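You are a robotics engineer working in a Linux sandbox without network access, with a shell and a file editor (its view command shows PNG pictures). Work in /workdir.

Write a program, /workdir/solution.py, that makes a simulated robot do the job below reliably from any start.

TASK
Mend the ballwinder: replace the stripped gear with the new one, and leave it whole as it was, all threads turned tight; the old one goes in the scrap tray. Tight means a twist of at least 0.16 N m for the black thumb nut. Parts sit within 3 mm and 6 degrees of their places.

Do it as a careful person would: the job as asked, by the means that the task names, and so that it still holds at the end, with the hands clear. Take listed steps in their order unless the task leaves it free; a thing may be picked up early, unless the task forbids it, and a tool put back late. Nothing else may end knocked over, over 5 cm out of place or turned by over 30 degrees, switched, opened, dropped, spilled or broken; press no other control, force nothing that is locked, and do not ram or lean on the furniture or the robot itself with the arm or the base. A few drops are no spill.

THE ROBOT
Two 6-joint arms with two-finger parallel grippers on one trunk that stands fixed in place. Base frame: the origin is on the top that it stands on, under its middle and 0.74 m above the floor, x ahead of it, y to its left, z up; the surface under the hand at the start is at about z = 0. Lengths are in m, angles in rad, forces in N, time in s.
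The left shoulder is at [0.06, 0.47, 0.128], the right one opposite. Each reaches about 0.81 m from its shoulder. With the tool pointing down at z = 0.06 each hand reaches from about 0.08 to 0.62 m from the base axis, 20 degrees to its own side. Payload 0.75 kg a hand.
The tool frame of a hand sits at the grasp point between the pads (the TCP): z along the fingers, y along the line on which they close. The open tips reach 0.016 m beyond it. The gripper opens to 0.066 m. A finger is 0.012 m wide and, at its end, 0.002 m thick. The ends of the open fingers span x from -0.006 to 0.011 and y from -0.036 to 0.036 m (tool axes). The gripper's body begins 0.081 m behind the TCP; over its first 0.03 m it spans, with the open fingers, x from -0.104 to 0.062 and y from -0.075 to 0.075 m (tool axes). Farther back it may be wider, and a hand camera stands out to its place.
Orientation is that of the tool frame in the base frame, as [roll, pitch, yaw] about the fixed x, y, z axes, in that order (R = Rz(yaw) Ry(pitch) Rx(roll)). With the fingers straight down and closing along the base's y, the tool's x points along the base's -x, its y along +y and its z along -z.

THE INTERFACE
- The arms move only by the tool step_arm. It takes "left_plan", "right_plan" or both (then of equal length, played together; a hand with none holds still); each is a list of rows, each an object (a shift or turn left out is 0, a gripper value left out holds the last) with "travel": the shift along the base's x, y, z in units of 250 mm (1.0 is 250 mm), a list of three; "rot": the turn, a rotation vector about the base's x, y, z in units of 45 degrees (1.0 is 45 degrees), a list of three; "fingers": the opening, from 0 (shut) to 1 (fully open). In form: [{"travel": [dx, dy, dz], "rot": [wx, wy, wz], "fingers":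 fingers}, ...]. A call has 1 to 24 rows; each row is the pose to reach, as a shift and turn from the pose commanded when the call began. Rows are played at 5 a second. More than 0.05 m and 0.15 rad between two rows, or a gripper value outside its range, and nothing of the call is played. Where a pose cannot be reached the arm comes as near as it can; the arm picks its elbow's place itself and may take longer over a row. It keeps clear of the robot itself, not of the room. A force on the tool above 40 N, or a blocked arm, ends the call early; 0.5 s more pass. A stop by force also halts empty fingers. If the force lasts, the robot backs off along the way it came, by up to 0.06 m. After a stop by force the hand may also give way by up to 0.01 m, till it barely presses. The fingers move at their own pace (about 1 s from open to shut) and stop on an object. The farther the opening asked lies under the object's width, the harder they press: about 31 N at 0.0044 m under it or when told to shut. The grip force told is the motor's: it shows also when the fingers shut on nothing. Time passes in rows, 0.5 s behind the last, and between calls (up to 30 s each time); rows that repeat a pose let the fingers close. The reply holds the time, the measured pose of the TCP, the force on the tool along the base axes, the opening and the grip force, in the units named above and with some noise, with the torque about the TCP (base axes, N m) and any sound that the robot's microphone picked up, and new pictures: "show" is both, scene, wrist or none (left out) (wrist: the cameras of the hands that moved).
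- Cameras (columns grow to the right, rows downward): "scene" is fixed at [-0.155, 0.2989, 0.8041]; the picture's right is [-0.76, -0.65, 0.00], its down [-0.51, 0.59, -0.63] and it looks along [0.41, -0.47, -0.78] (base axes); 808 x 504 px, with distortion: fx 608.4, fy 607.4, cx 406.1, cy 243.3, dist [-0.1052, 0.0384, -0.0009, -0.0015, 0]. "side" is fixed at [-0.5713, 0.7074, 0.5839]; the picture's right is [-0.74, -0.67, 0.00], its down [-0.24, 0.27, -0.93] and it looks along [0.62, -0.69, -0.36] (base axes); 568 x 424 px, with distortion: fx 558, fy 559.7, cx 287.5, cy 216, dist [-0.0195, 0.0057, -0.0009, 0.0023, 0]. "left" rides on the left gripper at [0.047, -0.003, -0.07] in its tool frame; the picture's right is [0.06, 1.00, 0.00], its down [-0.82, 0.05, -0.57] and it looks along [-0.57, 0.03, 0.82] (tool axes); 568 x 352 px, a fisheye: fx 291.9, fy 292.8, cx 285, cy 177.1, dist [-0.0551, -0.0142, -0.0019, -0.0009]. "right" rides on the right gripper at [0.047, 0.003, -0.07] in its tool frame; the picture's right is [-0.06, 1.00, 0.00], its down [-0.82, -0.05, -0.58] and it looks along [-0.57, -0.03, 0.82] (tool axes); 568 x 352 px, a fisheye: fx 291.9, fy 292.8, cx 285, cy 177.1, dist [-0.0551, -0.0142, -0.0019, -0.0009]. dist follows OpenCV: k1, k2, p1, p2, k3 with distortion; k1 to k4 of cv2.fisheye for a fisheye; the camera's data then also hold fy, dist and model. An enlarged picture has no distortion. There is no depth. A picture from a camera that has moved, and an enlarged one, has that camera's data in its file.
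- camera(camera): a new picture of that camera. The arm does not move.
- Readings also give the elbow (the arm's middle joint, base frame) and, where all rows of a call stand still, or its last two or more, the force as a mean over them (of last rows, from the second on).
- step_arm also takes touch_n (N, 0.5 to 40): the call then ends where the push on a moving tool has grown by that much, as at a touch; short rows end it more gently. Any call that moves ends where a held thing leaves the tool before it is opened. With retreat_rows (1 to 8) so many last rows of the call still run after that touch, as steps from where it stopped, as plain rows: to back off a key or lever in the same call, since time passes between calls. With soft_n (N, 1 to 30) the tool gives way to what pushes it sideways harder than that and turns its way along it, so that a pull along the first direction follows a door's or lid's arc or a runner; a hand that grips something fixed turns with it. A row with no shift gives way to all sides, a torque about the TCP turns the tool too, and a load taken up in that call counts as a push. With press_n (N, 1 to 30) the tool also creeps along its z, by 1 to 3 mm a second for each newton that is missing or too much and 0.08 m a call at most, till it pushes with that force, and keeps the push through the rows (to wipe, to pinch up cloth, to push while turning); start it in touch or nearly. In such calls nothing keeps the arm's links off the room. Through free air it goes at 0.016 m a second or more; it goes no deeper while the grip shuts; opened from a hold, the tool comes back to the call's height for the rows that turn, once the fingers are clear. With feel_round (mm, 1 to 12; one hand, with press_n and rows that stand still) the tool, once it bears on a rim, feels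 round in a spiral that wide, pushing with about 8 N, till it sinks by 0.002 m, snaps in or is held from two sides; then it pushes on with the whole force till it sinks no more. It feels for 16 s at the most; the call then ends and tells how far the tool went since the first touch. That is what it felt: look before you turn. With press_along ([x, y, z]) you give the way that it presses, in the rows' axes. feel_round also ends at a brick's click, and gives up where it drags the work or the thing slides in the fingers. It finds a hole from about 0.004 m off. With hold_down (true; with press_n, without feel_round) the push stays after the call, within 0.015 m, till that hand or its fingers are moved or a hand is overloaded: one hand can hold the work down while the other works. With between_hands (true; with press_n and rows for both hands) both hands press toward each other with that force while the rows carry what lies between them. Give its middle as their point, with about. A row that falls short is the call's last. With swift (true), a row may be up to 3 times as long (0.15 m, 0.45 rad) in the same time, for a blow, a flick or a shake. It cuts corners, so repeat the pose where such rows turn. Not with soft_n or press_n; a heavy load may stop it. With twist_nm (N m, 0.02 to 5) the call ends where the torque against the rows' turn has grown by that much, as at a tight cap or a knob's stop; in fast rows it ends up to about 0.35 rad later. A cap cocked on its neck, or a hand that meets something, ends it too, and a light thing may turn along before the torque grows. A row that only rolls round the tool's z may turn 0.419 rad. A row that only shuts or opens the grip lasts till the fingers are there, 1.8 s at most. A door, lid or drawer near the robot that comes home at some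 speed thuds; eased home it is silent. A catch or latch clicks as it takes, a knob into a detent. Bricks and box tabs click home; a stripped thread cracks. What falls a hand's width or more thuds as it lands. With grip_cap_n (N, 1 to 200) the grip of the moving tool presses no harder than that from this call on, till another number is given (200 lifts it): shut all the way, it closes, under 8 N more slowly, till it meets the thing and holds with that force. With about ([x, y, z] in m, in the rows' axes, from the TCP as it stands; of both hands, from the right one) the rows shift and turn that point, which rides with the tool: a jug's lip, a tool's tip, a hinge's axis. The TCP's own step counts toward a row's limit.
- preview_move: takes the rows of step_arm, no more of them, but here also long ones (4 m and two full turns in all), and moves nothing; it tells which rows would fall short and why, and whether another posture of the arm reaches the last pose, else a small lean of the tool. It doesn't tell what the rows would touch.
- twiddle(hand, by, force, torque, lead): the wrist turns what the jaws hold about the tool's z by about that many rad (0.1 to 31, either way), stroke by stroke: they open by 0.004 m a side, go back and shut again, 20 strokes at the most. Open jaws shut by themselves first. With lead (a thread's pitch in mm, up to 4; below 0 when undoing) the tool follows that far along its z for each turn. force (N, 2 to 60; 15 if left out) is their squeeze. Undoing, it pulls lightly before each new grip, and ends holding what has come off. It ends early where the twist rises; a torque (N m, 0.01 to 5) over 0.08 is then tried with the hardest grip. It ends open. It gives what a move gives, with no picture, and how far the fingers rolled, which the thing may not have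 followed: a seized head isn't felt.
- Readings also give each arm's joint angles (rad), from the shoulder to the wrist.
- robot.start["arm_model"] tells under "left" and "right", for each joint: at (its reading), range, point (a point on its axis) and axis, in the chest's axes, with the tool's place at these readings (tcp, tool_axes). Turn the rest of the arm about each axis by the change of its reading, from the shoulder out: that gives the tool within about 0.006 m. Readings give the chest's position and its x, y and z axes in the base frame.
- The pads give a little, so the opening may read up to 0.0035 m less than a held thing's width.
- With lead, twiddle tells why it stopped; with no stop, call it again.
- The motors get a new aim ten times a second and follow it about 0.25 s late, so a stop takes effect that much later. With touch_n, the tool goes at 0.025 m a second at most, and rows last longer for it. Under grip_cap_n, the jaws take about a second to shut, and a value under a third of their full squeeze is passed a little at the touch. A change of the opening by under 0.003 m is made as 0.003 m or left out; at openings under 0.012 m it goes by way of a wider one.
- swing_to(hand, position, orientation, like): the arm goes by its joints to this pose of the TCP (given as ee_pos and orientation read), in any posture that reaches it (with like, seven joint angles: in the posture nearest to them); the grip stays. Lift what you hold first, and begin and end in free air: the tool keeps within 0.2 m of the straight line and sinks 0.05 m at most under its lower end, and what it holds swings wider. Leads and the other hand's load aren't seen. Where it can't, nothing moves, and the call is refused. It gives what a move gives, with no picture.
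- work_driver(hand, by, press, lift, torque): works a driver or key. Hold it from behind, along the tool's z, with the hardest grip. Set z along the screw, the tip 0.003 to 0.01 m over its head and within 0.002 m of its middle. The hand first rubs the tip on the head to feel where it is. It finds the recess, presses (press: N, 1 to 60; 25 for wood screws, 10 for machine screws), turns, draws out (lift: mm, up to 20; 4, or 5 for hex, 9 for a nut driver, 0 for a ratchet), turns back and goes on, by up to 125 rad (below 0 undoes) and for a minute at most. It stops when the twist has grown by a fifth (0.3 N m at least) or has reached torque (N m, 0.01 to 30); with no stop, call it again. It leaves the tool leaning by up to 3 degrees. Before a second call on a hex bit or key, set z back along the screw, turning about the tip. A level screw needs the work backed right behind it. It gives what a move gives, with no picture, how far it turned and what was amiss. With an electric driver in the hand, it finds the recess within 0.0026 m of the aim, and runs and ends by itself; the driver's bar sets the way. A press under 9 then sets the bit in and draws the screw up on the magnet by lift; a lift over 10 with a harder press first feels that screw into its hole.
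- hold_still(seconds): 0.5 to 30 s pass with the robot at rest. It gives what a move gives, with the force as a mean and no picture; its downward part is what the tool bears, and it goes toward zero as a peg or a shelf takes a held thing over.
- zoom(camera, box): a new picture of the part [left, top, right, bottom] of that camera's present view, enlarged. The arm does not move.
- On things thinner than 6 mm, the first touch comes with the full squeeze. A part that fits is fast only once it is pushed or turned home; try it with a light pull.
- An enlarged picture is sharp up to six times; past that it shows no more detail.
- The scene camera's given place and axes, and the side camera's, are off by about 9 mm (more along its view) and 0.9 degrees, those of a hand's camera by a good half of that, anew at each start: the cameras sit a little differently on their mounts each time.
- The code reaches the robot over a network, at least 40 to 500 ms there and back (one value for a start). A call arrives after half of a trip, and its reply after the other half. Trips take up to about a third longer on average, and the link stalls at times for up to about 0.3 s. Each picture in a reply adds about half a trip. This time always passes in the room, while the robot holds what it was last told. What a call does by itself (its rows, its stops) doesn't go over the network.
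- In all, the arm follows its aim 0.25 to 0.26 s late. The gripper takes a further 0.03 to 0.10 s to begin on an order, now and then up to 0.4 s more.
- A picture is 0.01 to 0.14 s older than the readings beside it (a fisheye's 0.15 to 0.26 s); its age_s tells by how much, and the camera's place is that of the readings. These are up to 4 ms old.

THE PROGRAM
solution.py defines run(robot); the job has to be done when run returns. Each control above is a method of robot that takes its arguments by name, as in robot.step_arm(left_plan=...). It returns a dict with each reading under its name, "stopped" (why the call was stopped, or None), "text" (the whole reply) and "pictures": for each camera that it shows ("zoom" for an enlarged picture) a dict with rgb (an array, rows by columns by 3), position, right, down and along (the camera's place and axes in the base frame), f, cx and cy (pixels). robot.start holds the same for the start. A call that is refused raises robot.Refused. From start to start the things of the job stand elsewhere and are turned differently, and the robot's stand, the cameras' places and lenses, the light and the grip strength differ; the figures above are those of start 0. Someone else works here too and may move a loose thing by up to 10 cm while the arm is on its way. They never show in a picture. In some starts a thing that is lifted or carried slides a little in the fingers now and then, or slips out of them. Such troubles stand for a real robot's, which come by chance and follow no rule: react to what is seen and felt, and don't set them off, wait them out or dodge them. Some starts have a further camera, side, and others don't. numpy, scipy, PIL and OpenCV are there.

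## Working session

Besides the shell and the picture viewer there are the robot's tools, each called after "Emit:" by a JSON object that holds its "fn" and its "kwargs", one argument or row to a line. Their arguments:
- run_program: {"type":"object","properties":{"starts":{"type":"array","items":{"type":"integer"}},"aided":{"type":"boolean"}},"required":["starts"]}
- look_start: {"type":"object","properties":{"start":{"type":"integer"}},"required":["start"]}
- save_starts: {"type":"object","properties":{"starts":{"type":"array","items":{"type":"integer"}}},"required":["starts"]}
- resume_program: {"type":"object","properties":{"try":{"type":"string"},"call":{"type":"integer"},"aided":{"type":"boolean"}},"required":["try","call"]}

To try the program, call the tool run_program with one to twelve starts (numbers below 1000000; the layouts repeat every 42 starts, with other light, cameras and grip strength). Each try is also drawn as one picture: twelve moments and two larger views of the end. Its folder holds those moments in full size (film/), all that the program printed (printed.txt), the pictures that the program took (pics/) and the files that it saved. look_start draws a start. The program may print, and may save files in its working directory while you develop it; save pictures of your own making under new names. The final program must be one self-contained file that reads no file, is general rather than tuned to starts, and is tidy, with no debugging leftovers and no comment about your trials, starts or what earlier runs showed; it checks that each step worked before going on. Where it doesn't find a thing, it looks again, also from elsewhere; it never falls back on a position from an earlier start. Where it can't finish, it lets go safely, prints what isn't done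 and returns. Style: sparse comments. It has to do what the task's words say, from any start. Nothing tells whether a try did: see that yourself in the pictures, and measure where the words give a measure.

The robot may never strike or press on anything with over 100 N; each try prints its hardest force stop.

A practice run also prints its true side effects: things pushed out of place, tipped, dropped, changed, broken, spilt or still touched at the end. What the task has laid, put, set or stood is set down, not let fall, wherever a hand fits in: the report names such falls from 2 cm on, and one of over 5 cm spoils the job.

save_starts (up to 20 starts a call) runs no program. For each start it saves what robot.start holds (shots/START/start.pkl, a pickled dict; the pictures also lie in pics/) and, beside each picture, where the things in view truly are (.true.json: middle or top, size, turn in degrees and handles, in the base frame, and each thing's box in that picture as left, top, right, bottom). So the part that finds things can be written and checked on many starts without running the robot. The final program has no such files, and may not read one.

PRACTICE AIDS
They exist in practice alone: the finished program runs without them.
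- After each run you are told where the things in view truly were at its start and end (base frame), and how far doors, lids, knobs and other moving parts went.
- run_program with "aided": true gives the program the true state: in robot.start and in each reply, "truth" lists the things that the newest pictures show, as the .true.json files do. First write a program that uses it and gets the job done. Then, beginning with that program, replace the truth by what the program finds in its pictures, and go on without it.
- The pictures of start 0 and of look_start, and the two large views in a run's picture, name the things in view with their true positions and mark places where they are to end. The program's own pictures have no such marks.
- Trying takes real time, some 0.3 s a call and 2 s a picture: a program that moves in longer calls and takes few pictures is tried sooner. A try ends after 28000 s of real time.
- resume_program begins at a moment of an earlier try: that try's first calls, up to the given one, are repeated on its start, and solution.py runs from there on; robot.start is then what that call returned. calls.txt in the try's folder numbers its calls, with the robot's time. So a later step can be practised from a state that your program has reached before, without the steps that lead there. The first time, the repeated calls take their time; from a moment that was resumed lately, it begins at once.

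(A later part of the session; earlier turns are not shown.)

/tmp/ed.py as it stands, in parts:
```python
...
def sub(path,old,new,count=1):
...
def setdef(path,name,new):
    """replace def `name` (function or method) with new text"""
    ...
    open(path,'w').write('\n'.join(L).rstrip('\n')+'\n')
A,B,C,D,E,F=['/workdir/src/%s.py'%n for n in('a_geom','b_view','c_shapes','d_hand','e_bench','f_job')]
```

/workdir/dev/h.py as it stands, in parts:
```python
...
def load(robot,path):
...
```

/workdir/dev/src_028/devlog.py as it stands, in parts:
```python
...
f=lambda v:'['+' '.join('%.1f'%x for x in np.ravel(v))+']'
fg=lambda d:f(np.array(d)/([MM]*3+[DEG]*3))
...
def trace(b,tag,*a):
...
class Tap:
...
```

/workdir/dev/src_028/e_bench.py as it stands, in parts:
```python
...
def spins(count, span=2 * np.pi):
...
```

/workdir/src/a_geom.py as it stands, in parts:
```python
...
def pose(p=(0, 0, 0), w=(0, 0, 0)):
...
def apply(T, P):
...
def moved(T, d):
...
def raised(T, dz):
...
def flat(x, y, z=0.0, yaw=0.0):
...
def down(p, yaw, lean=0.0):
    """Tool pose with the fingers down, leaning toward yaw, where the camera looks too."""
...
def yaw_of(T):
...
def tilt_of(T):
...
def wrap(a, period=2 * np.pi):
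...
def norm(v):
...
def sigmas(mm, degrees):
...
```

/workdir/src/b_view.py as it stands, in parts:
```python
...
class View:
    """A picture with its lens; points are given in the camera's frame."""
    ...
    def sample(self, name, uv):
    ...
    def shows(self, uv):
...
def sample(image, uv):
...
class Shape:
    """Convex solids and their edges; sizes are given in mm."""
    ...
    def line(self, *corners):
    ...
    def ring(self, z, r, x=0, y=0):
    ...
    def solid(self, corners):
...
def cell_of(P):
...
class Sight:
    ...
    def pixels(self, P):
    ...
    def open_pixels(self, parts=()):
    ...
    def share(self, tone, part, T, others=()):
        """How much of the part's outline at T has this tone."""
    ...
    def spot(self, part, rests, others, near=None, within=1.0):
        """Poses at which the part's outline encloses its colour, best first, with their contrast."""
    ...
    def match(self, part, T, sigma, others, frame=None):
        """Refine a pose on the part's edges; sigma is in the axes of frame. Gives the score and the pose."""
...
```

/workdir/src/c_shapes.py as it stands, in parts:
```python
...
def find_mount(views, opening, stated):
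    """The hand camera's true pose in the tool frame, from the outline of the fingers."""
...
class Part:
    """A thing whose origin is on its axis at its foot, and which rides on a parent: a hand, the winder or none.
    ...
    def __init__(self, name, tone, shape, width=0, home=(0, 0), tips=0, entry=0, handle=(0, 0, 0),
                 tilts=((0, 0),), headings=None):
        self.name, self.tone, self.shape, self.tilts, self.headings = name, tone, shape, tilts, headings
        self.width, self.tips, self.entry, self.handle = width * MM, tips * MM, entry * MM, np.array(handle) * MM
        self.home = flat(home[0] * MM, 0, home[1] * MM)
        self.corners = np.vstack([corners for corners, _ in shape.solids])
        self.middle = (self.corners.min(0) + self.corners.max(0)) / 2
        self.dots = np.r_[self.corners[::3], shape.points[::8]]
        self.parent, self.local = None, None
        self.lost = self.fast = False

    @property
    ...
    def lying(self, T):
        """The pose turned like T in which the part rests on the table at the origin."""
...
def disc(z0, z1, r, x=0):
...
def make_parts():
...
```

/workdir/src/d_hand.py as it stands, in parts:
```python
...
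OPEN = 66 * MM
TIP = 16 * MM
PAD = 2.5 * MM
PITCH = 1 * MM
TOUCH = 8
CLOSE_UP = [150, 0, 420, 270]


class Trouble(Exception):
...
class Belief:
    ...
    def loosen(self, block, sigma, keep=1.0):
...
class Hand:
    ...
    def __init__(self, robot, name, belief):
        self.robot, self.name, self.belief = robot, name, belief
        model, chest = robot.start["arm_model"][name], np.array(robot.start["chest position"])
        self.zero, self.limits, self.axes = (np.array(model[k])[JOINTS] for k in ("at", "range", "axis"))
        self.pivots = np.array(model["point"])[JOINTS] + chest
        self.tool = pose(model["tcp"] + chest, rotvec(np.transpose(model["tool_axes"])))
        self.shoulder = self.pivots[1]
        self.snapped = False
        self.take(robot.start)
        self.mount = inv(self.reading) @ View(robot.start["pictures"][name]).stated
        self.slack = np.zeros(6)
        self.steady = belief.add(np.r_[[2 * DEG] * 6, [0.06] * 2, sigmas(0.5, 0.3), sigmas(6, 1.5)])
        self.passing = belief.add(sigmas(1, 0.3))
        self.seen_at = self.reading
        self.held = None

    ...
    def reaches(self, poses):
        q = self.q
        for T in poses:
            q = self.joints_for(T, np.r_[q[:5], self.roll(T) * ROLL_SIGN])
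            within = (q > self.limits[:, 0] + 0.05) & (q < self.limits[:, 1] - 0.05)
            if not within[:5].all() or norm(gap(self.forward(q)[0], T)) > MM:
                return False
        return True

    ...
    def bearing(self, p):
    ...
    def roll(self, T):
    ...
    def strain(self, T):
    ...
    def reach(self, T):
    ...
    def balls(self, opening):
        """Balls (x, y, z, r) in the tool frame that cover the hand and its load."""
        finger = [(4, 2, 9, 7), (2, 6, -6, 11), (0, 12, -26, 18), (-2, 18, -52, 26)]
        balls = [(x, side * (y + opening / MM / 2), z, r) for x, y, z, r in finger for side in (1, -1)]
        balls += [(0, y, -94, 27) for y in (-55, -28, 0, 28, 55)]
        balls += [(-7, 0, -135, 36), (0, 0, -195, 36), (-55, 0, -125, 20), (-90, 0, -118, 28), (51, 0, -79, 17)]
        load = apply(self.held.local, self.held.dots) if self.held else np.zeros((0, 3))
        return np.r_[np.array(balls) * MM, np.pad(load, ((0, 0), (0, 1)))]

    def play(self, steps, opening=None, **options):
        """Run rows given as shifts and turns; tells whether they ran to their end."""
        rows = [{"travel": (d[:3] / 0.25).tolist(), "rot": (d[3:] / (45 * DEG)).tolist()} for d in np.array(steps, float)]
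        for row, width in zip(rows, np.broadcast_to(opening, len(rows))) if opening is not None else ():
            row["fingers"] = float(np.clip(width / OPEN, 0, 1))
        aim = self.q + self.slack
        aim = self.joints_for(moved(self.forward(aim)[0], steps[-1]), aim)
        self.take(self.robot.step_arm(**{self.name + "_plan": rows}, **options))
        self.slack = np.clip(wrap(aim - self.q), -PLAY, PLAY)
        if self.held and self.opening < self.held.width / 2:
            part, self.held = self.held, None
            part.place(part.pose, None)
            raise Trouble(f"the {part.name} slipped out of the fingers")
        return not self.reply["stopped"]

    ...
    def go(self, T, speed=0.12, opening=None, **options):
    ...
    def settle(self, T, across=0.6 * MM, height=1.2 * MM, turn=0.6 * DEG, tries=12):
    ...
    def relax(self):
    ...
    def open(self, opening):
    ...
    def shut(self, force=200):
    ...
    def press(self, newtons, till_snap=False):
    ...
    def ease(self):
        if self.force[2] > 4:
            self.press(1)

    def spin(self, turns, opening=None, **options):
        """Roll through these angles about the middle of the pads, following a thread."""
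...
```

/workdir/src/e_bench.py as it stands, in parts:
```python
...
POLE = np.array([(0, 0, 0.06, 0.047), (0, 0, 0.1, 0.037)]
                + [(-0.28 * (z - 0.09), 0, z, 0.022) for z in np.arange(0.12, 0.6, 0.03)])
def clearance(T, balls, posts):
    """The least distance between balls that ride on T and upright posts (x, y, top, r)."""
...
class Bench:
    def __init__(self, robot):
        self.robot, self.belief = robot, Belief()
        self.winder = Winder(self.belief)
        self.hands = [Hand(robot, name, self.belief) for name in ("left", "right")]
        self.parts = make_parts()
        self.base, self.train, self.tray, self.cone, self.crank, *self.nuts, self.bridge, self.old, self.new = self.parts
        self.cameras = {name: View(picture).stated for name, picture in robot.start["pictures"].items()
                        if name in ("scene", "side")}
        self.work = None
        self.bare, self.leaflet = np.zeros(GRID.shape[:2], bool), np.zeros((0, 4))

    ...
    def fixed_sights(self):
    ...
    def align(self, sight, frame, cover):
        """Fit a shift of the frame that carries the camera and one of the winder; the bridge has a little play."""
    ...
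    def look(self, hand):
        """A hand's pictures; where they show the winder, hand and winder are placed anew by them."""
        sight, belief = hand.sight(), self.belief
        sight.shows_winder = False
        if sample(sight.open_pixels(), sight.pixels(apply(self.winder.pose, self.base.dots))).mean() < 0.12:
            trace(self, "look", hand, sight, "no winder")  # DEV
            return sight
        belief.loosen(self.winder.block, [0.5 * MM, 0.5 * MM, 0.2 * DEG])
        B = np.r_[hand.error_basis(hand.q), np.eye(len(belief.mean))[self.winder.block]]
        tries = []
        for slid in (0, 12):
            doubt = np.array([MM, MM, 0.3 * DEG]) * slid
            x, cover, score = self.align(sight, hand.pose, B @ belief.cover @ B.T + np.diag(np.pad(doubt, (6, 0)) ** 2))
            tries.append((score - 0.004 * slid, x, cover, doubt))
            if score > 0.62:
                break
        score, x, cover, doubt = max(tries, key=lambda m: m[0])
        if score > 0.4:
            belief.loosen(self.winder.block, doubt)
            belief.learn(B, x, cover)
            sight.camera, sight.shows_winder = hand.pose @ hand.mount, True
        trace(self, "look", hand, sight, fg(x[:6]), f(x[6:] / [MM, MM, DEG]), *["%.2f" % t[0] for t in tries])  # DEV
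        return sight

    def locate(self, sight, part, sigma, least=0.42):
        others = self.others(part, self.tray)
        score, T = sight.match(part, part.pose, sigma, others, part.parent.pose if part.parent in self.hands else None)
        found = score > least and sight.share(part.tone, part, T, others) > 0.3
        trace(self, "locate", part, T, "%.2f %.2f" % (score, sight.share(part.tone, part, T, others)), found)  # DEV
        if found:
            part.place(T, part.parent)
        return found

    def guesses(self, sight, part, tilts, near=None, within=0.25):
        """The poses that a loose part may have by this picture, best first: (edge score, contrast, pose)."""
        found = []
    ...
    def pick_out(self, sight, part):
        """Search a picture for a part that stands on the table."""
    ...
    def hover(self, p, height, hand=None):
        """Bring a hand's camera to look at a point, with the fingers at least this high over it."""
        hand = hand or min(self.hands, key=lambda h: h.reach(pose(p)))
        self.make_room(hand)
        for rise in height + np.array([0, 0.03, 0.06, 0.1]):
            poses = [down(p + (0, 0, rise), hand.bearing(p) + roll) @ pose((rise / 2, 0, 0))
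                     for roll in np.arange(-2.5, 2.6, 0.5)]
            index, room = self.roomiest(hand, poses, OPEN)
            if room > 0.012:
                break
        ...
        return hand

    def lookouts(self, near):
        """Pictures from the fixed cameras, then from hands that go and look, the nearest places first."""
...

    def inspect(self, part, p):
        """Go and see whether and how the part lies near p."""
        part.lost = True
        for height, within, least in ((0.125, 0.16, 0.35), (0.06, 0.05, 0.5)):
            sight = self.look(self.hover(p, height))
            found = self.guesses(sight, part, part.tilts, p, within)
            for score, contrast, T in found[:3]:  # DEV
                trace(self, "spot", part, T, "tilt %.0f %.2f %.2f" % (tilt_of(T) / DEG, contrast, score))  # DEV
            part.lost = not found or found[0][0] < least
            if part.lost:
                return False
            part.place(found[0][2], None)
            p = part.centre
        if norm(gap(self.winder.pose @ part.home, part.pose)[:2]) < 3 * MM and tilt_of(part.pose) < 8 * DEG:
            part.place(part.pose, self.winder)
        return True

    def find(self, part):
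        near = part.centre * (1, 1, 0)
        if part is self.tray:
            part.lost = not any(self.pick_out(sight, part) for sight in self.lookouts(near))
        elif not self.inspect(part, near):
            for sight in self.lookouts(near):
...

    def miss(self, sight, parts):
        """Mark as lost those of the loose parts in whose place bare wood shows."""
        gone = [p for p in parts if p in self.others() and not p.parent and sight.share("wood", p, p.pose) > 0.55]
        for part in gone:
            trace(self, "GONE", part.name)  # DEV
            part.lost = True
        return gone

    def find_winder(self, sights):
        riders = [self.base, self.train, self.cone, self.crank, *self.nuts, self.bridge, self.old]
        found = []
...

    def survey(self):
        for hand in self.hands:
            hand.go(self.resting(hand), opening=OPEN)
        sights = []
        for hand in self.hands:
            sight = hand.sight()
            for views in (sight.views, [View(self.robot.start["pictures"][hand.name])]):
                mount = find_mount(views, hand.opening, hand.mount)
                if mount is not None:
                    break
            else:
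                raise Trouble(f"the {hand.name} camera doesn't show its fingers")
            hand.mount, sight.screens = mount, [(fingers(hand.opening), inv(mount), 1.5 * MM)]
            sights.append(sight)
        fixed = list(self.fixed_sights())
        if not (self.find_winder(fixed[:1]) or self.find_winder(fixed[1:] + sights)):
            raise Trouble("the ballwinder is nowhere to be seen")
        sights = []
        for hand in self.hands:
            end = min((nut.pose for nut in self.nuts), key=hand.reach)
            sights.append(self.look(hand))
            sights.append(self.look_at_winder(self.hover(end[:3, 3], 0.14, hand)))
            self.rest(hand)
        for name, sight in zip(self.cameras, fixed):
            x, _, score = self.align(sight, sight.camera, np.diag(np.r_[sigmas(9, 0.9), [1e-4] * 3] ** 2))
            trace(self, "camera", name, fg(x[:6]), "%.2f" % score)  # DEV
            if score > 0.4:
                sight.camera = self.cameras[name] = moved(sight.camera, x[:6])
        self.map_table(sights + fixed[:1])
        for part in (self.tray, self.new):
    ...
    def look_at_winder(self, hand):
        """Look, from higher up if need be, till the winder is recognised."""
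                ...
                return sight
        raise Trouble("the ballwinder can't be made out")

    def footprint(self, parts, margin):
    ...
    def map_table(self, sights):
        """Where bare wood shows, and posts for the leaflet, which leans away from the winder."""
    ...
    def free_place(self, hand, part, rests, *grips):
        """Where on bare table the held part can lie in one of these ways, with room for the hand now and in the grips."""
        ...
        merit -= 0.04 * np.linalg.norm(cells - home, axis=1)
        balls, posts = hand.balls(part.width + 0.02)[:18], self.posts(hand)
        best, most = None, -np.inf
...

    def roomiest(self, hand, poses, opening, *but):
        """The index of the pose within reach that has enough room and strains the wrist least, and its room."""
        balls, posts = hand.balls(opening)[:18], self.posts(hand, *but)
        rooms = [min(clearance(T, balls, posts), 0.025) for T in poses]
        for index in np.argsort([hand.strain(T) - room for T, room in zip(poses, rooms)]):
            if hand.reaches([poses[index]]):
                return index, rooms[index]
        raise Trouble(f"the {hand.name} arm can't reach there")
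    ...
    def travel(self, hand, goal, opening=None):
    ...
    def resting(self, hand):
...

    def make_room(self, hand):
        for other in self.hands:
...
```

```bash
cd /workdir; cat > src/f_job.py <<'EOF'
from e_bench import *  # BUILD


# ---------------------------------------------------------------- taking, carrying and setting down

SLANT = 43 * DEG
SEARCH = [(0, 0), (0, 0)] + [(r * np.cos(2.4 * i), r * np.sin(2.4 * i))
                             for i, r in enumerate(np.linspace(0.8, 2.2, 10))]


def tool_at(p, yaw):
    return down(p, yaw) @ pose((-PAD, 0, -TIP))


def handle_grip(part, T, lean, turn=0.0):
    """Tool pose for a part that has fallen over, leaning in from the side of its top."""
    return down(apply(T, part.handle), np.arctan2(T[1, 2], T[0, 2]) + turn, -lean) @ pose((-PAD, 0, 5 * MM - TIP))


class Handler(Bench):
    def leeway(self, part):
        yaw = 4 if part is self.bridge else 7
        if part.parent is None:
            return sigmas([7, 7, 2], [*[0.5 if part.parked and part is not self.crank else 3] * 2, yaw])
        if part.parent is not self.winder:
            return sigmas([3, 0.5, 3], [1.2, 5, yaw])
        if part in (self.cone, self.crank):
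            return sigmas(1, [1.5, 1.5, yaw])
        return sigmas([0.4, 0.4, 1], [0.7, 0.7, 0.4 if part is self.bridge else yaw])

    def height(self, part):
        """How far the part is above its seat."""
        return part.pose[2, 3] - part.home[2, 3]

    def grips(self, part, headings):
        """Sets of tool poses by which the part can be taken as it lies, the better set first."""
        T, tilt = part.pose, tilt_of(part.pose)
        if tilt > FALLEN:
            turns = np.arange(0, 360, 15 if tilt > 160 * DEG else 180) * DEG
            return [[handle_grip(part, T, SLANT, turn) for turn in (turns if len(turns) > 2 else [0])],
                    [handle_grip(part, T, 0, turn) for turn in turns]]
        frame = T @ pose((0, 0, part.tips))
        if tilt < 7 * DEG:
            frame = flat(*frame[:3, 3], yaw_of(T))
        tools = [frame @ tool_at((0, 0, 0), h * DEG) for h in headings or part.headings or range(0, 360, 15)]
        return [[U for U in tools if abs(U[2, 1]) < 0.15] or tools, tools]

    def reach_for(self, hand, part, headings=None):
        """Bring the open fingers round a part."""
        self.work, opening = part, min(part.width + 20 * MM, OPEN)
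        for tools in self.grips(part, headings):
            index, room = self.roomiest(hand, tools, opening, part)
            if room > 0:
                break
        tool, grip = tools[index], inv(part.pose) @ tools[index]
        at = lambda height: raised(moved(tool, gap(tool, part.pose @ grip) * (1, 1, 1, 0, 0, 1)), height)
        over = min(part.top - tool[2, 3] + TIP, 24 * MM) + 8 * MM
        if not self.cone.parent and part is not self.cone and tool[2, 3] + over < 0.09:
            if norm(self.cone.centre - part.centre) < 0.2:
                self.travel(hand, at(0.12 - tool[2, 3]), opening)
                self.sight_work(hand, part)
        self.travel(hand, at(over + 0.025), opening)
        for height, across, tries in ((over, 2, 2), (0, 1.5, 2), (0, 0.8, 5)):
            self.sight_work(hand, part)
            hand.settle(at(height), across * MM, 2 * across * MM, 1.2 * across * DEG, tries)
        trace(self, "hand", hand, "round")  # DEV

    def sight_work(self, hand, part):
        sight = self.look_at_winder(hand) if part.parent else self.look(hand)
        part.lost = not (self.track(sight, part) or part.fast)
        for thing in (part, self.cone):
            if thing.lost:
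                raise Trouble(f"the {thing.name} isn't where it was")

    def track(self, sight, part):
        return any(self.locate(sight, part, wider * self.leeway(part), least) for wider, least in ((1, 0.42), (3, 0.52)))

    def grip(self, hand, part, force=200):
        hand.shut(force)
        trace(self, "hand", hand, "shut")  # DEV
        if abs(hand.opening - part.width) > 5 * MM:
            part.lost = True
            raise Trouble(f"the fingers missed the {part.name}")

    def take(self, hand, part):
        point = part.handle if tilt_of(part.pose) > FALLEN else (0, 0, part.tips)
        part.place(part.pose, hand)
        part.local[1, 3] -= apply(part.local, point)[1]
        hand.held, part.parked = part, False

    def draw_up(self, hand, part, most=16, steer=0.5):
        """Lift the gripped part off its pins or the table, pulling with most newtons at the most."""
        start, was = hand.pose, (part.pose, part.parent)
        way = part.entry - self.height(part) + 4 * MM if part.parent else 0
        self.take(hand, part)
        for _ in range(25):
            miss = gap(hand.pose, start)
            trace(self, "hand", hand, "up")  # DEV
            if -miss[2] >= way:
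                break
            if hand.force[2] < -most:
                hand.held = None
                part.place(*was)
                hand.ease()
                raise Trouble(f"the {part.name} won't come off")
            hand.go(moved(hand.pose, np.r_[steer * miss[:2], 3.5 * MM, steer / 2 * miss[3:]]))
        hand.go(raised(hand.pose, 0.012 if way else 0.02), 0.05)
        part.fast = False

    def pick_up(self, part):
        hand = self.hand_for(part)
        self.make_room(hand)
        across = [(yaw_of(self.winder.pose) - yaw_of(part.pose)) / DEG + turn for turn in (0, 180)]
        self.reach_for(hand, part, across if part.parent and part in (self.old, self.new) else None)
        self.grip(hand, part)
        self.draw_up(hand, part)

    def hand_for(self, part):
        goal = self.tray.pose if part is self.old else self.winder.pose @ part.home
        return min(self.hands, key=lambda hand: np.hypot(hand.reach(part.pose), hand.reach(goal)))

    def carry(self, part, places, over):
        """Bring the held part above the roomiest of the places(), and give that one in the same form."""
        hand = part.parent
        index, _ = self.roomiest(hand, [T @ inv(part.local) for T in places()], part.width + 12 * MM)
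        self.travel(hand, raised(places()[index] @ inv(part.local), over))
        return lambda: places()[index]

    def lower(self, part, place, floor, gate=0):
        """Sink in steps, keeping over the place, till the part rests on something or reaches the floor given.

        Just above the gate it waits till it is well in line.
        """
        hand, heights, waits = part.parent, [], 0
        for _ in range(45):
            miss = gap(part.pose, place())
            height = -miss[2]
            trace(self, "  sink", fg(-miss), f(hand.force))  # DEV
            waiting = 0 < gate and 1.2 * MM < height - gate < 4.5 * MM and norm(miss[:2]) > 0.7 * MM and waits < 6
            waits += waiting
            heights += [] if waiting else [height]
            if height < floor or hand.force[2] > TOUCH or (len(heights) > 5 and heights[-6] - height < 1.5 * MM):
                break
            step = 0 if waiting else np.clip(min(abs(height - gate), height) / 2, 1.5 * MM, 3 * MM)
            hand.go(moved(part.pose, np.r_[np.clip(0.6 * miss[:2], -MM, MM), -step, 0.3 * miss[3:]]) @ inv(part.local))

    def release(self, hand, part, parent):
        part.place(part.pose, parent)
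        hand.held = None
        hand.ease()
        hand.open(part.width + 12 * MM)
        part.lost = not (self.track(self.look(hand), part) or part.fast)
        hand.go(raised(hand.pose, part.top - hand.pose[2, 3] + TIP + 0.015), 0.06)
        self.work = None

    def parking(self, part):
        """The places for a held part, as a function; one that had fallen over is stood up as far as the grip allows."""
        hand, up = part.parent, part.local[:3, 2]
        if part is self.old and not self.tray.lost and up[2] < -0.45:
            return lambda: [flat(*self.tray.pose[:2, 3], 4 * MM) @ turn for turn in spins(24)]
        if part is self.crank and up[2] < -0.45:  # it stays upright with its arm lying on an end of the base
            taken = self.footprint([p for p in self.others(part) if not p.parent], 0.03)
            ends = [flat(151 * MM * end, 33 * MM * side, 0, -end * np.pi / 2) for end in (-1, 1) for side in (-1, 1)]
            ends = [T for T in ends if not taken[cell_of((self.winder.pose @ T)[:3, 3])]
                    and hand.reach(self.winder.pose @ T) < hand.reach(self.winder.pose)]
            if ends:
                return lambda: [self.winder.pose @ T for T in ends]
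        if up[2] < -0.45:
            rest, grips = np.eye(4), []
        elif part in (self.cone, self.crank) and hand.pose[2, 2] < -0.9:
            rest, grips = part.pose, [inv(part.pose) @ handle_grip(part, part.pose, SLANT)]
        else:
            rest, grips = down((0, 0, 0), 0, 50 * DEG) @ part.local, []
        T = self.free_place(hand, part, [turn @ part.lying(rest) for turn in spins(24)], *grips)
        return lambda: [T]

    def put_down(self, part):
        hand = part.parent
        self.track(self.look(hand), part)
        place = self.carry(part, self.parking(part), 0.04)
        sight = self.look(hand)
        self.track(sight, part)
        if part is self.old and self.in_tray(place()) and not self.track(sight, self.tray):
            self.tray.lost = True
            raise Trouble("the tray isn't where it was")
        hand.settle(raised(place() @ inv(part.local), 0.016), 2 * MM, 3 * MM, 2 * DEG, 3)
        self.lower(part, place, -7 * MM)
        if gap(place(), part.pose)[2] > 10 * MM:
            self.bare &= ~self.footprint([part], 0.01)
            raise Trouble(f"something is in the way under the {part.name}")
        part.parked = tilt_of(place()) < DEG and hand.pose[2, 2] < -0.9
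        self.release(hand, part, None)
        part.lost |= not part.parked

    def in_tray(self, T):
        return not self.tray.lost and (abs(apply(inv(self.tray.pose) @ T, self.old.middle)) < (0.05, 0.035, 0.025)).all()

    def astray(self, part):
        """Whether a loose part has fallen over, lies on something or is in the hands' way."""
        if part.parent or part.parked or part is self.tray or (part is self.old and self.in_tray(part.pose)):
            return False
        crowded = self.footprint(self.others(part), 0.055 if part is self.cone else 0)[cell_of(part.centre)]
        return crowded or tilt_of(part.pose) > (30 if part is self.crank else 8) * DEG

    def take_stock(self):
        """Find what has gone from its place, and set it down in good order."""
        if self.base.lost:
            self.find_winder()
        self.miss(next(self.fixed_sights()), self.parts)
        for part in self.parts:
            if part.lost and part.local is not None:
                self.find(part)
        for part in self.others():
            for _ in range(3):
                if not self.astray(part):
                    break
                self.pick_up(part)
                self.put_down(part)
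                if part.lost:
                    self.find(part)
            part.parked = tilt_of(part.pose) < FALLEN

    def back_off(self):
        for hand in sorted(self.hands, key=lambda h: bool(h.held)):
            if hand.held:
                hand.ease()
                self.put_down(hand.held)
            elif hand.pose[2, 3] < 0.18:
                hand.ease()
                hand.open(hand.opening + 12 * MM)
                hand.go(raised(hand.pose, 0.04), 0.06)
            self.rest(hand)
        self.work = None

    def attempt(self, step):
        for tries in range(6):
            try:
                if tries:
                    self.back_off()
                return step()
            except (Trouble, self.robot.Refused) as error:
                print(f"Setback: {error}.")
                trace(self, "SETBACK", error)  # DEV
        raise Trouble("too many setbacks")


# ---------------------------------------------------------------- the job

THREAD = 6 * MM
TIGHT = 0.3


class Job(Handler):
    def steps(self):
        first, second = self.nuts
        return [("survey the table", self.begin),
                ("take off the cone", lambda: self.remove(self.cone, self.pull_cone)),
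                ("take off the nut by the cone", lambda: self.remove(second, self.unscrew)),
                ("take off the crank", lambda: self.remove(self.crank, self.pull_crank)),
                ("take off the nut by the crank", lambda: self.remove(first, self.unscrew)),
                ("take off the bridge", lambda: self.remove(self.bridge, self.pick_up)),
                ("scrap the stripped gear", self.scrap),
                ("fit the new gear", lambda: self.refit(self.new, self.let_seat)),
                ("fit the bridge", lambda: self.refit(self.bridge, self.let_seat)),
                ("tighten the nut by the crank", lambda: self.refit(first, self.screw_down)),
                ("tighten the nut by the cone", lambda: self.refit(second, self.screw_down)),
                ("fit the crank", lambda: self.refit(self.crank, self.press_home)),
                ("fit the cone", lambda: self.refit(self.cone, self.press_home)),
                ("move the hands clear", self.finish)]

    def begin(self):
        self.survey()
        self.near, self.far = sorted(self.hands, key=lambda h: h.reach(self.nuts[0].pose) - h.reach(self.nuts[1].pose))
        self.outward = np.sign(self.winder.pose[0, 1])

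    def finish(self):
        self.make_room()
        self.scrap()
        self.make_room()

    def remove(self, part, loosen):
        self.take_stock()
        if part.parent:
            (loosen if part.fast else self.pick_up)(part)
            self.put_down(part)

    def scrap(self):
        self.take_stock()
        if not self.in_tray(self.old.pose):
            self.pick_up(self.old)
            self.put_down(self.old)
        if self.old.lost or not self.in_tray(self.old.pose):
            raise Trouble("the stripped gear isn't seen in the tray")

    def refit(self, part, fasten):
        self.take_stock()
        if not (part.fast or self.seated(part, THREAD + 2.5 * MM if part in self.nuts else 3 * MM)):
            if tilt_of(part.pose) > FALLEN:
                raise Trouble(f"the {part.name} has fallen over")
            self.pick_up(part)
            self.track(self.look(part.parent), part)
        fasten(part.parent if part.parent in self.hands else self.hand_for(part), part)
        if not self.seated(part, 3 * MM):
            raise Trouble(f"the {part.name} isn't seen on its seat")
        part.fast = True

    def seated(self, part, height):
        if part.parent is not self.winder or part.lost:
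            return False
        turn = wrap(yaw_of(part.local), 2 * np.pi / len(part.headings)) if part.headings else 0
        return self.height(part) < height and max(tilt_of(part.pose), abs(turn)) < 5 * DEG

    def set_tips_on(self, hand, spot):
        """Bring the shut fingertips down on spot()."""
        self.travel(hand, raised(spot(), 0.03), 0.03)
        self.look_at_winder(hand)
        hand.shut()
        hand.settle(raised(spot(), 0.008), 1.5 * MM, 3 * MM, 2 * DEG, 4)
        hand.go(raised(spot(), -1 * MM), 0.02)

    def pull_against(self, hand, part, headings, holder, spot, facing, lean):
        """Pull a part off its shaft while the other hand holds the winder down."""
        tips = pose(np.array(spot) * MM, (0, lean * DEG, 0)) @ tool_at((0, 0, 0), facing * self.outward * DEG)
        self.set_tips_on(holder, lambda: self.winder.pose @ tips)
        self.reach_for(hand, part, headings)
        self.grip(hand, part)
        holder.press(22)
        trace(self, "hand", holder, "push")  # DEV
        self.draw_up(hand, part, 35, 0)
        holder.ease()
        holder.go(raised(holder.pose, 0.025), 0.06)
        self.rest(holder)

    def pull_cone(self, cone):
        heading = 45 * self.outward - yaw_of(cone.local) / DEG
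        self.pull_against(self.far, cone, [heading], self.near, (-47, 0, 70), 150, -28)

    def pull_crank(self, crank):
        self.pull_against(self.near, crank, None, self.far, (66, 0, 45), 30, 28)

    def reach_for_nut(self, hand, nut):
        """Bring the fingers round a nut on its stud; gives the widest range of the wrist's roll that is free there."""
        p = apply(self.winder.pose @ nut.home, (0, 0, nut.tips))
        rolls, balls, posts = np.arange(-2.8, 2.81, 0.1), hand.balls(0.034)[:HAND], np.r_[POLE, self.leaflet]
        free = [clearance(tool_at(p, hand.bearing(p) + roll), balls, posts) > 0.02 for roll in rolls]
        spans = [(a, b) for i, a in enumerate(rolls) for j, b in enumerate(rolls)
                 if i + 12 < j < i + 44 and all(free[i:j + 1])]
        if not spans:
            raise Trouble(f"there is no room to turn the {nut.name}")
        low, high = max(spans, key=lambda s: s[1] - s[0] - 0.01 * abs(s[0] + s[1]))
        if hand.held:
            self.thread_on(nut, nut.entry, 0, 2.3)
            hand.ease()
            nut.place(raised(self.winder.pose @ nut.home, THREAD), self.winder)
            hand.open(nut.width + 11 * MM)
        else:
            self.make_room(hand)
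            self.reach_for(hand, nut, [(hand.bearing(p) + np.clip(0, low, high) - yaw_of(nut.pose)) / DEG])
        hand.relax()
        return low, high

    def wind_to(self, hand, nut, roll):
        """Open round the nut, roll the wrist back and centre the fingers again."""
        turn = roll - hand.roll(hand.pose)
        hand.spin(np.linspace(0, turn, int(abs(turn) / 0.44) + 2), nut.width + 11 * MM)
        self.locate(self.look_at_winder(hand), nut, sigmas([0.2, 0.2, 1.5], 0.3))
        nut.local = raised(nut.home, max(self.height(nut), 0))
        reply = hand.reply
        hand.settle(tool_at(apply(nut.pose, (0, 0, nut.tips)), heading(hand.pose)), 1.1 * MM, 2 * MM, 1 * DEG, 4)
        if hand.reply is not reply:
            hand.relax()
        trace(self, "hand", hand, "wound h=%.1f" % (self.height(nut) / MM))  # DEV

    def stroke(self, hand, nut, turn, force, **options):
        """Turn the nut once. A loose one follows a hand that drifts up, and is set back before it is let go."""
        self.grip(hand, nut, force)
        start = hand.pose
        free = hand.spin(np.linspace(0, turn, 11)[1:], **options)
        trace(self, "drift", f(gap(start, hand.pose)[2] / MM))  # DEV
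        if gap(start, hand.pose)[2] > 2.5 * MM:
            hand.settle(tool_at((*nut.pose[:2, 3], start[2, 3] - TIP), heading(hand.pose)), 3 * MM, 2 * MM, 3 * DEG, 4)
        rise = gap(start, hand.pose)[2]
        if rise > 4.5 * MM and self.height(nut) > THREAD - 1.5 * MM:
            nut.local = raised(nut.local, rise)
            self.draw_up(hand, nut, 10)
            raise Trouble(f"the {nut.name} came off its stud")
        return free

    def unscrew(self, nut):
        hand = self.hand_for(nut)
        low, high = self.reach_for_nut(hand, nut)
        advance = (high - low) / (2 * np.pi) * PITCH
        self.wind_to(hand, nut, low)
        before, undone = -MM, max(self.height(nut) - 1.5 * MM, 0)
        self.stroke(hand, nut, 1, 200)
        for _ in range(int(2.5 * THREAD / advance)):
            self.wind_to(hand, nut, low)
            rose, before = self.height(nut) - before > advance / 2, self.height(nut)
            if undone > THREAD and before > THREAD - 0.8 * MM and not rose:
                self.grip(hand, nut)
                return self.draw_up(hand, nut, 12)
            self.stroke(hand, nut, high - low, 15 if rose else 200)
            undone += advance
        raise Trouble(f"the {nut.name} won't come off")

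    def pin_offset(self, sight, part, radius):
        """How far the tip of the part's pin is off its drawn place."""
        tip = Part("pin", "pale", Shape(0.4).ring(0, radius).solid(disc(-1, 0, radius)))
        drawn = raised(self.winder.pose @ part.home, part.entry)
        score, T = sight.match(tip, drawn, sigmas([0.8, 0.8, 0.05], 0.01), [part])
        trace(self, "pin", f(apply(inv(drawn), T[:3, 3]) / MM), "%.2f" % score)  # DEV
        return gap(drawn, T)[:2] * (score > 0.55)

    def thread_on(self, part, gate, depth, pin=None):
        """Lower the held part over its pins, trying a little aside where it lands on them."""
        hand, turns = part.parent, spins(len(part.headings or range(24)) if part is not self.bridge else 1)
        seat = self.carry(part, lambda: [self.winder.pose @ part.home @ turn for turn in turns],
                          part.entry + (0.045 if pin else 0.022))
        middle = self.pin_offset(self.look_at_winder(hand), part, pin) if pin else 0
        for offset in SEARCH:
            aim = lambda: flat(*middle + np.array(offset) * MM) @ seat()
            for height, across in ((part.entry + 12 * MM, 1.5), (gate + 8 * MM, 0.8)):
                self.track(self.look_at_winder(hand), part)
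                hand.settle(raised(aim(), height) @ inv(part.local), across * MM, 2.5 * MM, across * 0.6 * DEG, 4)
            self.lower(part, aim, depth, gate)
            self.track(self.look(hand), part)
            trace(self, "LANDED", fg(gap(seat(), part.pose)))  # DEV
            if self.height(part) < gate - 3 * MM and (part is not self.bridge or abs(part.pose[2, 0]) < 1.2 * DEG):
                return seat
            hand.ease()
            hand.go(raised(hand.pose, 0.016), 0.03)
        raise Trouble(f"the {part.name} won't go on")

    def let_seat(self, hand, part):
        if hand.held:
            gate = 18 * MM if part is self.bridge else part.entry
            self.lower(part, self.thread_on(part, gate, gate - 5 * MM), -3 * MM)
            self.track(self.look(hand), part)
            self.release(hand, part, self.winder)

    def screw_down(self, hand, nut):
        low, high = self.reach_for_nut(hand, nut)
        advance = (high - low) / (2 * np.pi) * PITCH
        nut.fast, free, proofs = True, True, 0
        for _ in range(int(2.5 * THREAD / advance)):
            self.wind_to(hand, nut, high - proofs)
            if free and self.height(nut) > advance + 1.2 * MM:
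                free = self.stroke(hand, nut, low - high, 12, twist_nm=0.2)
            else:
                proofs = proofs + 1 if self.twist_tight(hand, nut, low) else 0
            if proofs == 2:
                self.release(hand, nut, self.winder)
                if self.seated(nut, 3 * MM):
                    return
                self.unscrew(nut)
                break
        raise Trouble(f"the {nut.name} won't screw down tight")

    def twist_tight(self, hand, nut, low):
        """Turn slowly with the full grip; true once the nut resists with the twist wanted."""
        self.grip(hand, nut)
        free = True
        for _ in range(14):
            left = hand.roll(hand.pose) - low
            if left < 0.05:
                break
            turn = min(left, 2.2 if free else 0.06)
            free &= hand.spin(np.linspace(0, -turn, int(turn / 0.1) + 2)[1:], **({"twist_nm": 0.2} if free else {}))
            trace(self, "hand", hand, "twist")  # DEV
            if hand.torque[2] > TIGHT:
                hand.spin([0.02])
                return True
        return False

    def press_home(self, hand, part):
        """Press till the part snaps in: by the grip, or failing that with the fingertips on top of it."""
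        hand.snapped = False
        if hand.held:
            self.thread_on(part, part.entry, -3 * MM, 3.5 if part is self.crank else None)
            hand.press(28, till_snap=True)
            trace(self, "hand", hand, "SNAP %s h=%.1f" % (hand.snapped, self.height(part) / MM))  # DEV
            part.fast = hand.snapped
            hand.ease()
            self.track(self.look(hand), part)
            self.release(hand, part, self.winder)
        if not (hand.snapped or part.lost):
            crown = (0, 0, part.corners[np.hypot(*part.corners[:, :2].T) < 0.015, 2].max())
            tools = [tool_at(crown, yaw * DEG) for yaw in range(0, 360, 15)]
            self.make_room(hand)
            index, _ = self.roomiest(hand, [raised(part.pose @ T, 0.015) for T in tools], 0.03)
            self.set_tips_on(hand, lambda: flat(*part.pose[:3, 3], yaw_of(part.pose)) @ tools[index])
            hand.press(36, till_snap=True)
            trace(self, "hand", hand, "TIPS SNAP %s" % hand.snapped)  # DEV
            hand.ease()
            hand.go(raised(hand.pose, 0.03), 0.06)
            hand.open(0.04)
            self.track(self.look_at_winder(hand), part)
            part.fast |= hand.snapped


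def run(robot):
    job = Job(robot)
    steps = job.steps()
    for done, (_, step) in enumerate(steps):
        try:
            job.attempt(step)
        except Trouble:
            print("Not done: " + "; ".join(name for name, _ in steps[done:]) + ".")
            return job.let_go()
    print("The ballwinder is mended and the stripped gear is in the scrap tray.")
EOF
python - <<'EOF'
import sys;sys.path.insert(0,'dev')
from ed import *
sub(F,"spins(len(part.headings or range(24)) if part is not self.bridge else 1)","spins(1 if part.headings else 24)")
sub(F,'''    def attempt(self, step):''','''    def let_go(self):
        """Leave the work safe: set down what is held, where it is if need be, and draw back."""
        try:
            self.back_off()
        except (Trouble, self.robot.Refused):
            for hand in self.hands:
                if hand.held:
                    hand.held = None
                    hand.go(raised(hand.pose, TIP - hand.pose[2, 3]), touch_n=TOUCH)
                hand.open(hand.opening + 12 * MM)
                hand.go(raised(hand.pose, max(0.2 - hand.pose[2, 3], 0)))

    def attempt(self, step):''')
sub(D,"self.roll(T) * ROLL_SIGN","self.roll(T) * np.sign(self.shoulder[1])")
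sub(D,"            part.place(part.pose, None)\n","            part.place(part.pose, None)\n            part.lost = True\n")
sub(D,"if self.force[2] > 4:","if not -8 < self.force[2] < 4:")
sub(D,"TOUCH = 8\n","TOUCH = 8\nHAND = 18\nFALLEN = 40 * DEG\n")
sub(D,"that cover the hand and its load.","that cover the hand (the first HAND of them) and its load.")
sub(E,"[:18], self.posts","[:HAND], self.posts",2)
sub(C,"self.lost = self.fast = False","self.lost = self.fast = False\n        self.parked = True")
sub(E,"def make_room(self, hand):","def make_room(self, hand=None):")
sub(E,'''        self.work = None
''','''        for part in (self.base, self.train, self.cone, self.crank, *self.nuts, self.bridge, self.old):
            part.parent, part.local, part.fast = self.winder, part.home, True
        self.base.lost, self.work, self.outward = True, None, 0
''')
setdef(E,'roomiest','''
    def roomiest(self, hand, poses, opening, *but):
        """The index of the pose within reach that has most room, less the wrist's strain, and that figure."""
        balls, posts = hand.balls(opening)[:HAND], self.posts(hand, *but)
        rooms = np.array([min(clearance(T, balls, posts), 0.025) - hand.strain(T) for T in poses])
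        return next(((i, rooms[i]) for i in np.argsort(-rooms) if hand.reaches([poses[i]])), (0, -1))
''')
setdef(E,'locate','''
    def locate(self, sight, part, sigma, least=0.42):
        others = self.others(part, self.tray)
        frame = part.parent.pose if part.parent in self.hands else flat(*part.pose[:3, 3], yaw_of(part.pose))
        score, T = sight.match(part, part.pose, sigma, others, frame)
        found = score > least and sight.share(part.tone, part, T, others) > 0.3
        trace(self, "locate", part, T, "%.2f %.2f" % (score, sight.share(part.tone, part, T, others)), found)  # DEV
        if found:
            part.place(T, part.parent)
        return found
''')
setdef(E,'find_winder','''
    def find_winder(self):
        riders = [p for p in (self.cone, self.crank, *self.nuts, self.train) if p.parent is self.winder][:4]
        for sight in self.lookouts(self.winder.pose[:3, 3]):
            found = [(contrast + np.mean([sight.share(p.tone, p, W @ p.home) for p in riders]), W)
                     for contrast, T in sight.spot(self.base, spins(36)[:18], [])[:8]
                     for W in (T @ turn for turn in spins(2)) if W[0, 1] * self.outward >= 0]
            score, W = max(found, key=lambda m: m[0], default=(0, None))
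            trace(self, "winder", *["%.2f" % m[0] for m in sorted(found, key=lambda m: -m[0])[::4]])  # DEV
            if score > 0.95:
                break
        else:
            raise Trouble("the ballwinder is nowhere to be seen")
        self.base.lost = False
        self.belief.loosen(self.winder.block, [10 * MM, 10 * MM, 2 * DEG], 0)
        self.belief.mean[self.winder.block] = *W[:2, 3], yaw_of(W)
        cover = np.diag(np.r_[sigmas(0.1, 0.01), 6 * MM, 6 * MM, 4 * DEG] ** 2)
        self.belief.mean[self.winder.block] += self.align(sight, sight.camera, cover)[0][6:]
''')
setdef(E,'survey','''
    def survey(self):
        for hand in self.hands:
            hand.go(self.resting(hand), opening=OPEN)
        for hand in self.hands:
            for views in (hand.sight().views, [View(self.robot.start["pictures"][hand.name])]):
                mount = find_mount(views, hand.opening, hand.stated_mount)
                if mount is not None:
                    hand.mount = mount
                    break
            else:
                raise Trouble(f"the {hand.name} camera doesn't show its fingers")
        self.find_winder()
        fixed, sights = list(self.fixed_sights()), []
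        for hand in self.hands:
            end = min((nut.pose for nut in self.nuts), key=hand.reach)
            sights.append(self.look(hand))
            sights.append(self.look_at_winder(self.hover(end[:3, 3], 0.14, hand)))
            self.rest(hand)
        for name, sight in zip(self.cameras, fixed):
            x, _, score = self.align(sight, sight.camera, np.diag(np.r_[sigmas(9, 0.9), [1e-4] * 3] ** 2))
            trace(self, "camera", name, fg(x[:6]), "%.2f" % score)  # DEV
            if score > 0.4:
                sight.camera = self.cameras[name] = moved(sight.camera, x[:6])
        self.map_table(sights + fixed[:1])
        for part in (self.tray, self.new):
            if not any(self.pick_out(sight, part) for sight in chain(sights, fixed, self.lookouts(self.cone.centre))):
                raise Trouble(f"the {part.name} is nowhere to be seen")
''')
sub(D,"        self.mount = inv(self.reading)","        self.mount = self.stated_mount = inv(self.reading)")
sub(E,'''        raise Trouble("the ballwinder can't be made out")''','''        self.base.lost = True
        raise Trouble("the ballwinder can't be made out")''')
sub(E,'''        sight.shows_winder = False
        if sample(sight.open_pixels(), sight.pixels(apply(self.winder.pose, self.base.dots))).mean() < 0.12:
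''','''        sight.shows_winder = False
        if self.work is not self.cone:
            self.miss(sight, [self.cone])
        in_view = sample(sight.open_pixels(), sight.pixels(apply(self.winder.pose, self.base.dots))).mean()
        if self.base.lost or in_view < 0.12:
''')
setdef(E,'miss','''
    def miss(self, sight, parts):
        """Mark as lost those of the loose parts in whose place bare wood shows."""
        for part in parts:
            if part in self.others() and not part.parent:  # DEV
                trace(self, "wood", part.name, "%.2f" % sight.share("wood", part, part.pose)) if sight.share("wood", part, part.pose) > 0.2 else 0  # DEV
            if part in self.others() and not part.parent and sight.share("wood", part, part.pose) > 0.55:
                trace(self, "GONE", part.name)  # DEV
                part.lost = True
''')
setdef(E,'inspect','''
    def inspect(self, part, p):
        """Go and see whether and how the part lies near p, or has dropped on its pins."""
        part.lost, part.parked, self.work = True, False, part
        for height, within, least in ((0.125, 0.16, 0.35), (0.06, 0.05, 0.5)):
            sight = self.look(self.hover(p, height))
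            found = self.guesses(sight, part, part.tilts, p, within)
            for score, contrast, T in found[:3]:  # DEV
                trace(self, "spot", part, T, "tilt %.0f %.2f %.2f" % (tilt_of(T) / DEG, contrast, score))  # DEV
            score, _, T = found[0] if found else (0, 0, part.pose)
            part.parent, part.local = self.winder, raised(part.home, 3 * MM)
            on_pins = self.locate(sight, part, sigmas([0.5, 0.5, 5], [1, 1, 1 if part is self.bridge else 8]), max(score - 0.05, 0.5))
            if not on_pins:
                part.place(T, None)
            part.lost = not on_pins and score < least
            if part.lost:
                return False
            p = part.centre
        part.fast &= on_pins
        self.work = None
        return True
''')
EOF
cat > dev/drive.py <<'EOF'
import sys; sys.path.insert(0,'/workdir/src')
import traceback,glob,shutil,os
from f_job import *
STATE=('parent','local','lost','fast','parked')
def drive(robot,resume=None,stop=None,first=None,extra=None):
    t0=time.time();name='';i=-1
    if resume:
        path,=glob.glob('/workdir/runs/%s/state_%s_*.pkl'%resume);job=pickle.load(open(path,'rb'));k=resume[1];job.robot.r=robot;job.robot.Refused=robot.Refused;job.robot.start=robot.start;job.work=None
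        for p,q in zip(job.parts,make_parts()): p.__dict__.update({a:b for a,b in q.__dict__.items() if a not in STATE})
    else: job=Job(Tap(robot));k=0
    try:
        if first: first(job)
        for i,(name,step) in enumerate(job.steps()):
            if i<k: continue
            if i>k: pickle.dump(job,open('state_%d_%d.pkl'%(i,job.robot.n),'wb'))
            if i==stop: break
            trace(job,'=====',i,name,'t=%.0f real=%.0f'%(job.robot.t,time.time()-t0));job.attempt(step)
        else: print('ALL DONE')
        if extra: extra(job)
    except Exception as e:
        trace(job,'FAILED',traceback.format_exc()[-900:]);print('FAILED in',i,name,repr(e)[:200])
    print('real %.0f'%(time.time()-t0))
EOF
cat solution.py; python -c "
import sys;sys.path.insert(0,'src')
import f_job"
```

```text
import sys; sys.path.insert(0,'/workdir/dev')
from drive import *
def run(robot): drive(robot)
```

```bash
cd /workdir; python - <<'EOF'
import sys;sys.path.insert(0,'dev')
from ed import *
setdef(F,'put_down','''
    def put_down(self, part):
        hand = part.parent
        self.track(self.look(hand), part)
        place = self.carry(part, self.parking(part), 0.04)
        sight, into_tray = self.look(hand), self.in_tray(place())
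        self.track(sight, part)
        if into_tray:
            self.track(sight, self.tray)
            trace(self, "tray share %.2f" % sight.share("blue", self.tray, self.tray.pose, [part]))  # DEV
            self.tray.lost = sight.share("blue", self.tray, self.tray.pose, [part]) < 0.6
            if self.tray.lost:
                raise Trouble("the tray isn't where it was")
        hand.settle(raised(place() @ inv(part.local), 0.016), 2 * MM, 3 * MM, 2 * DEG, 3)
        self.lower(part, place, -7 * MM)
        if gap(place(), part.pose)[2] > 10 * MM:
            self.bare &= ~self.footprint([part], 0.01)
            self.tray.lost |= into_tray
            raise Trouble(f"something is in the way under the {part.name}")
        part.parked = tilt_of(place()) < DEG and hand.pose[2, 2] < -0.9
        self.release(hand, part, None)
        part.lost |= not part.parked
''')
EOF
```

```text
(no output)
```

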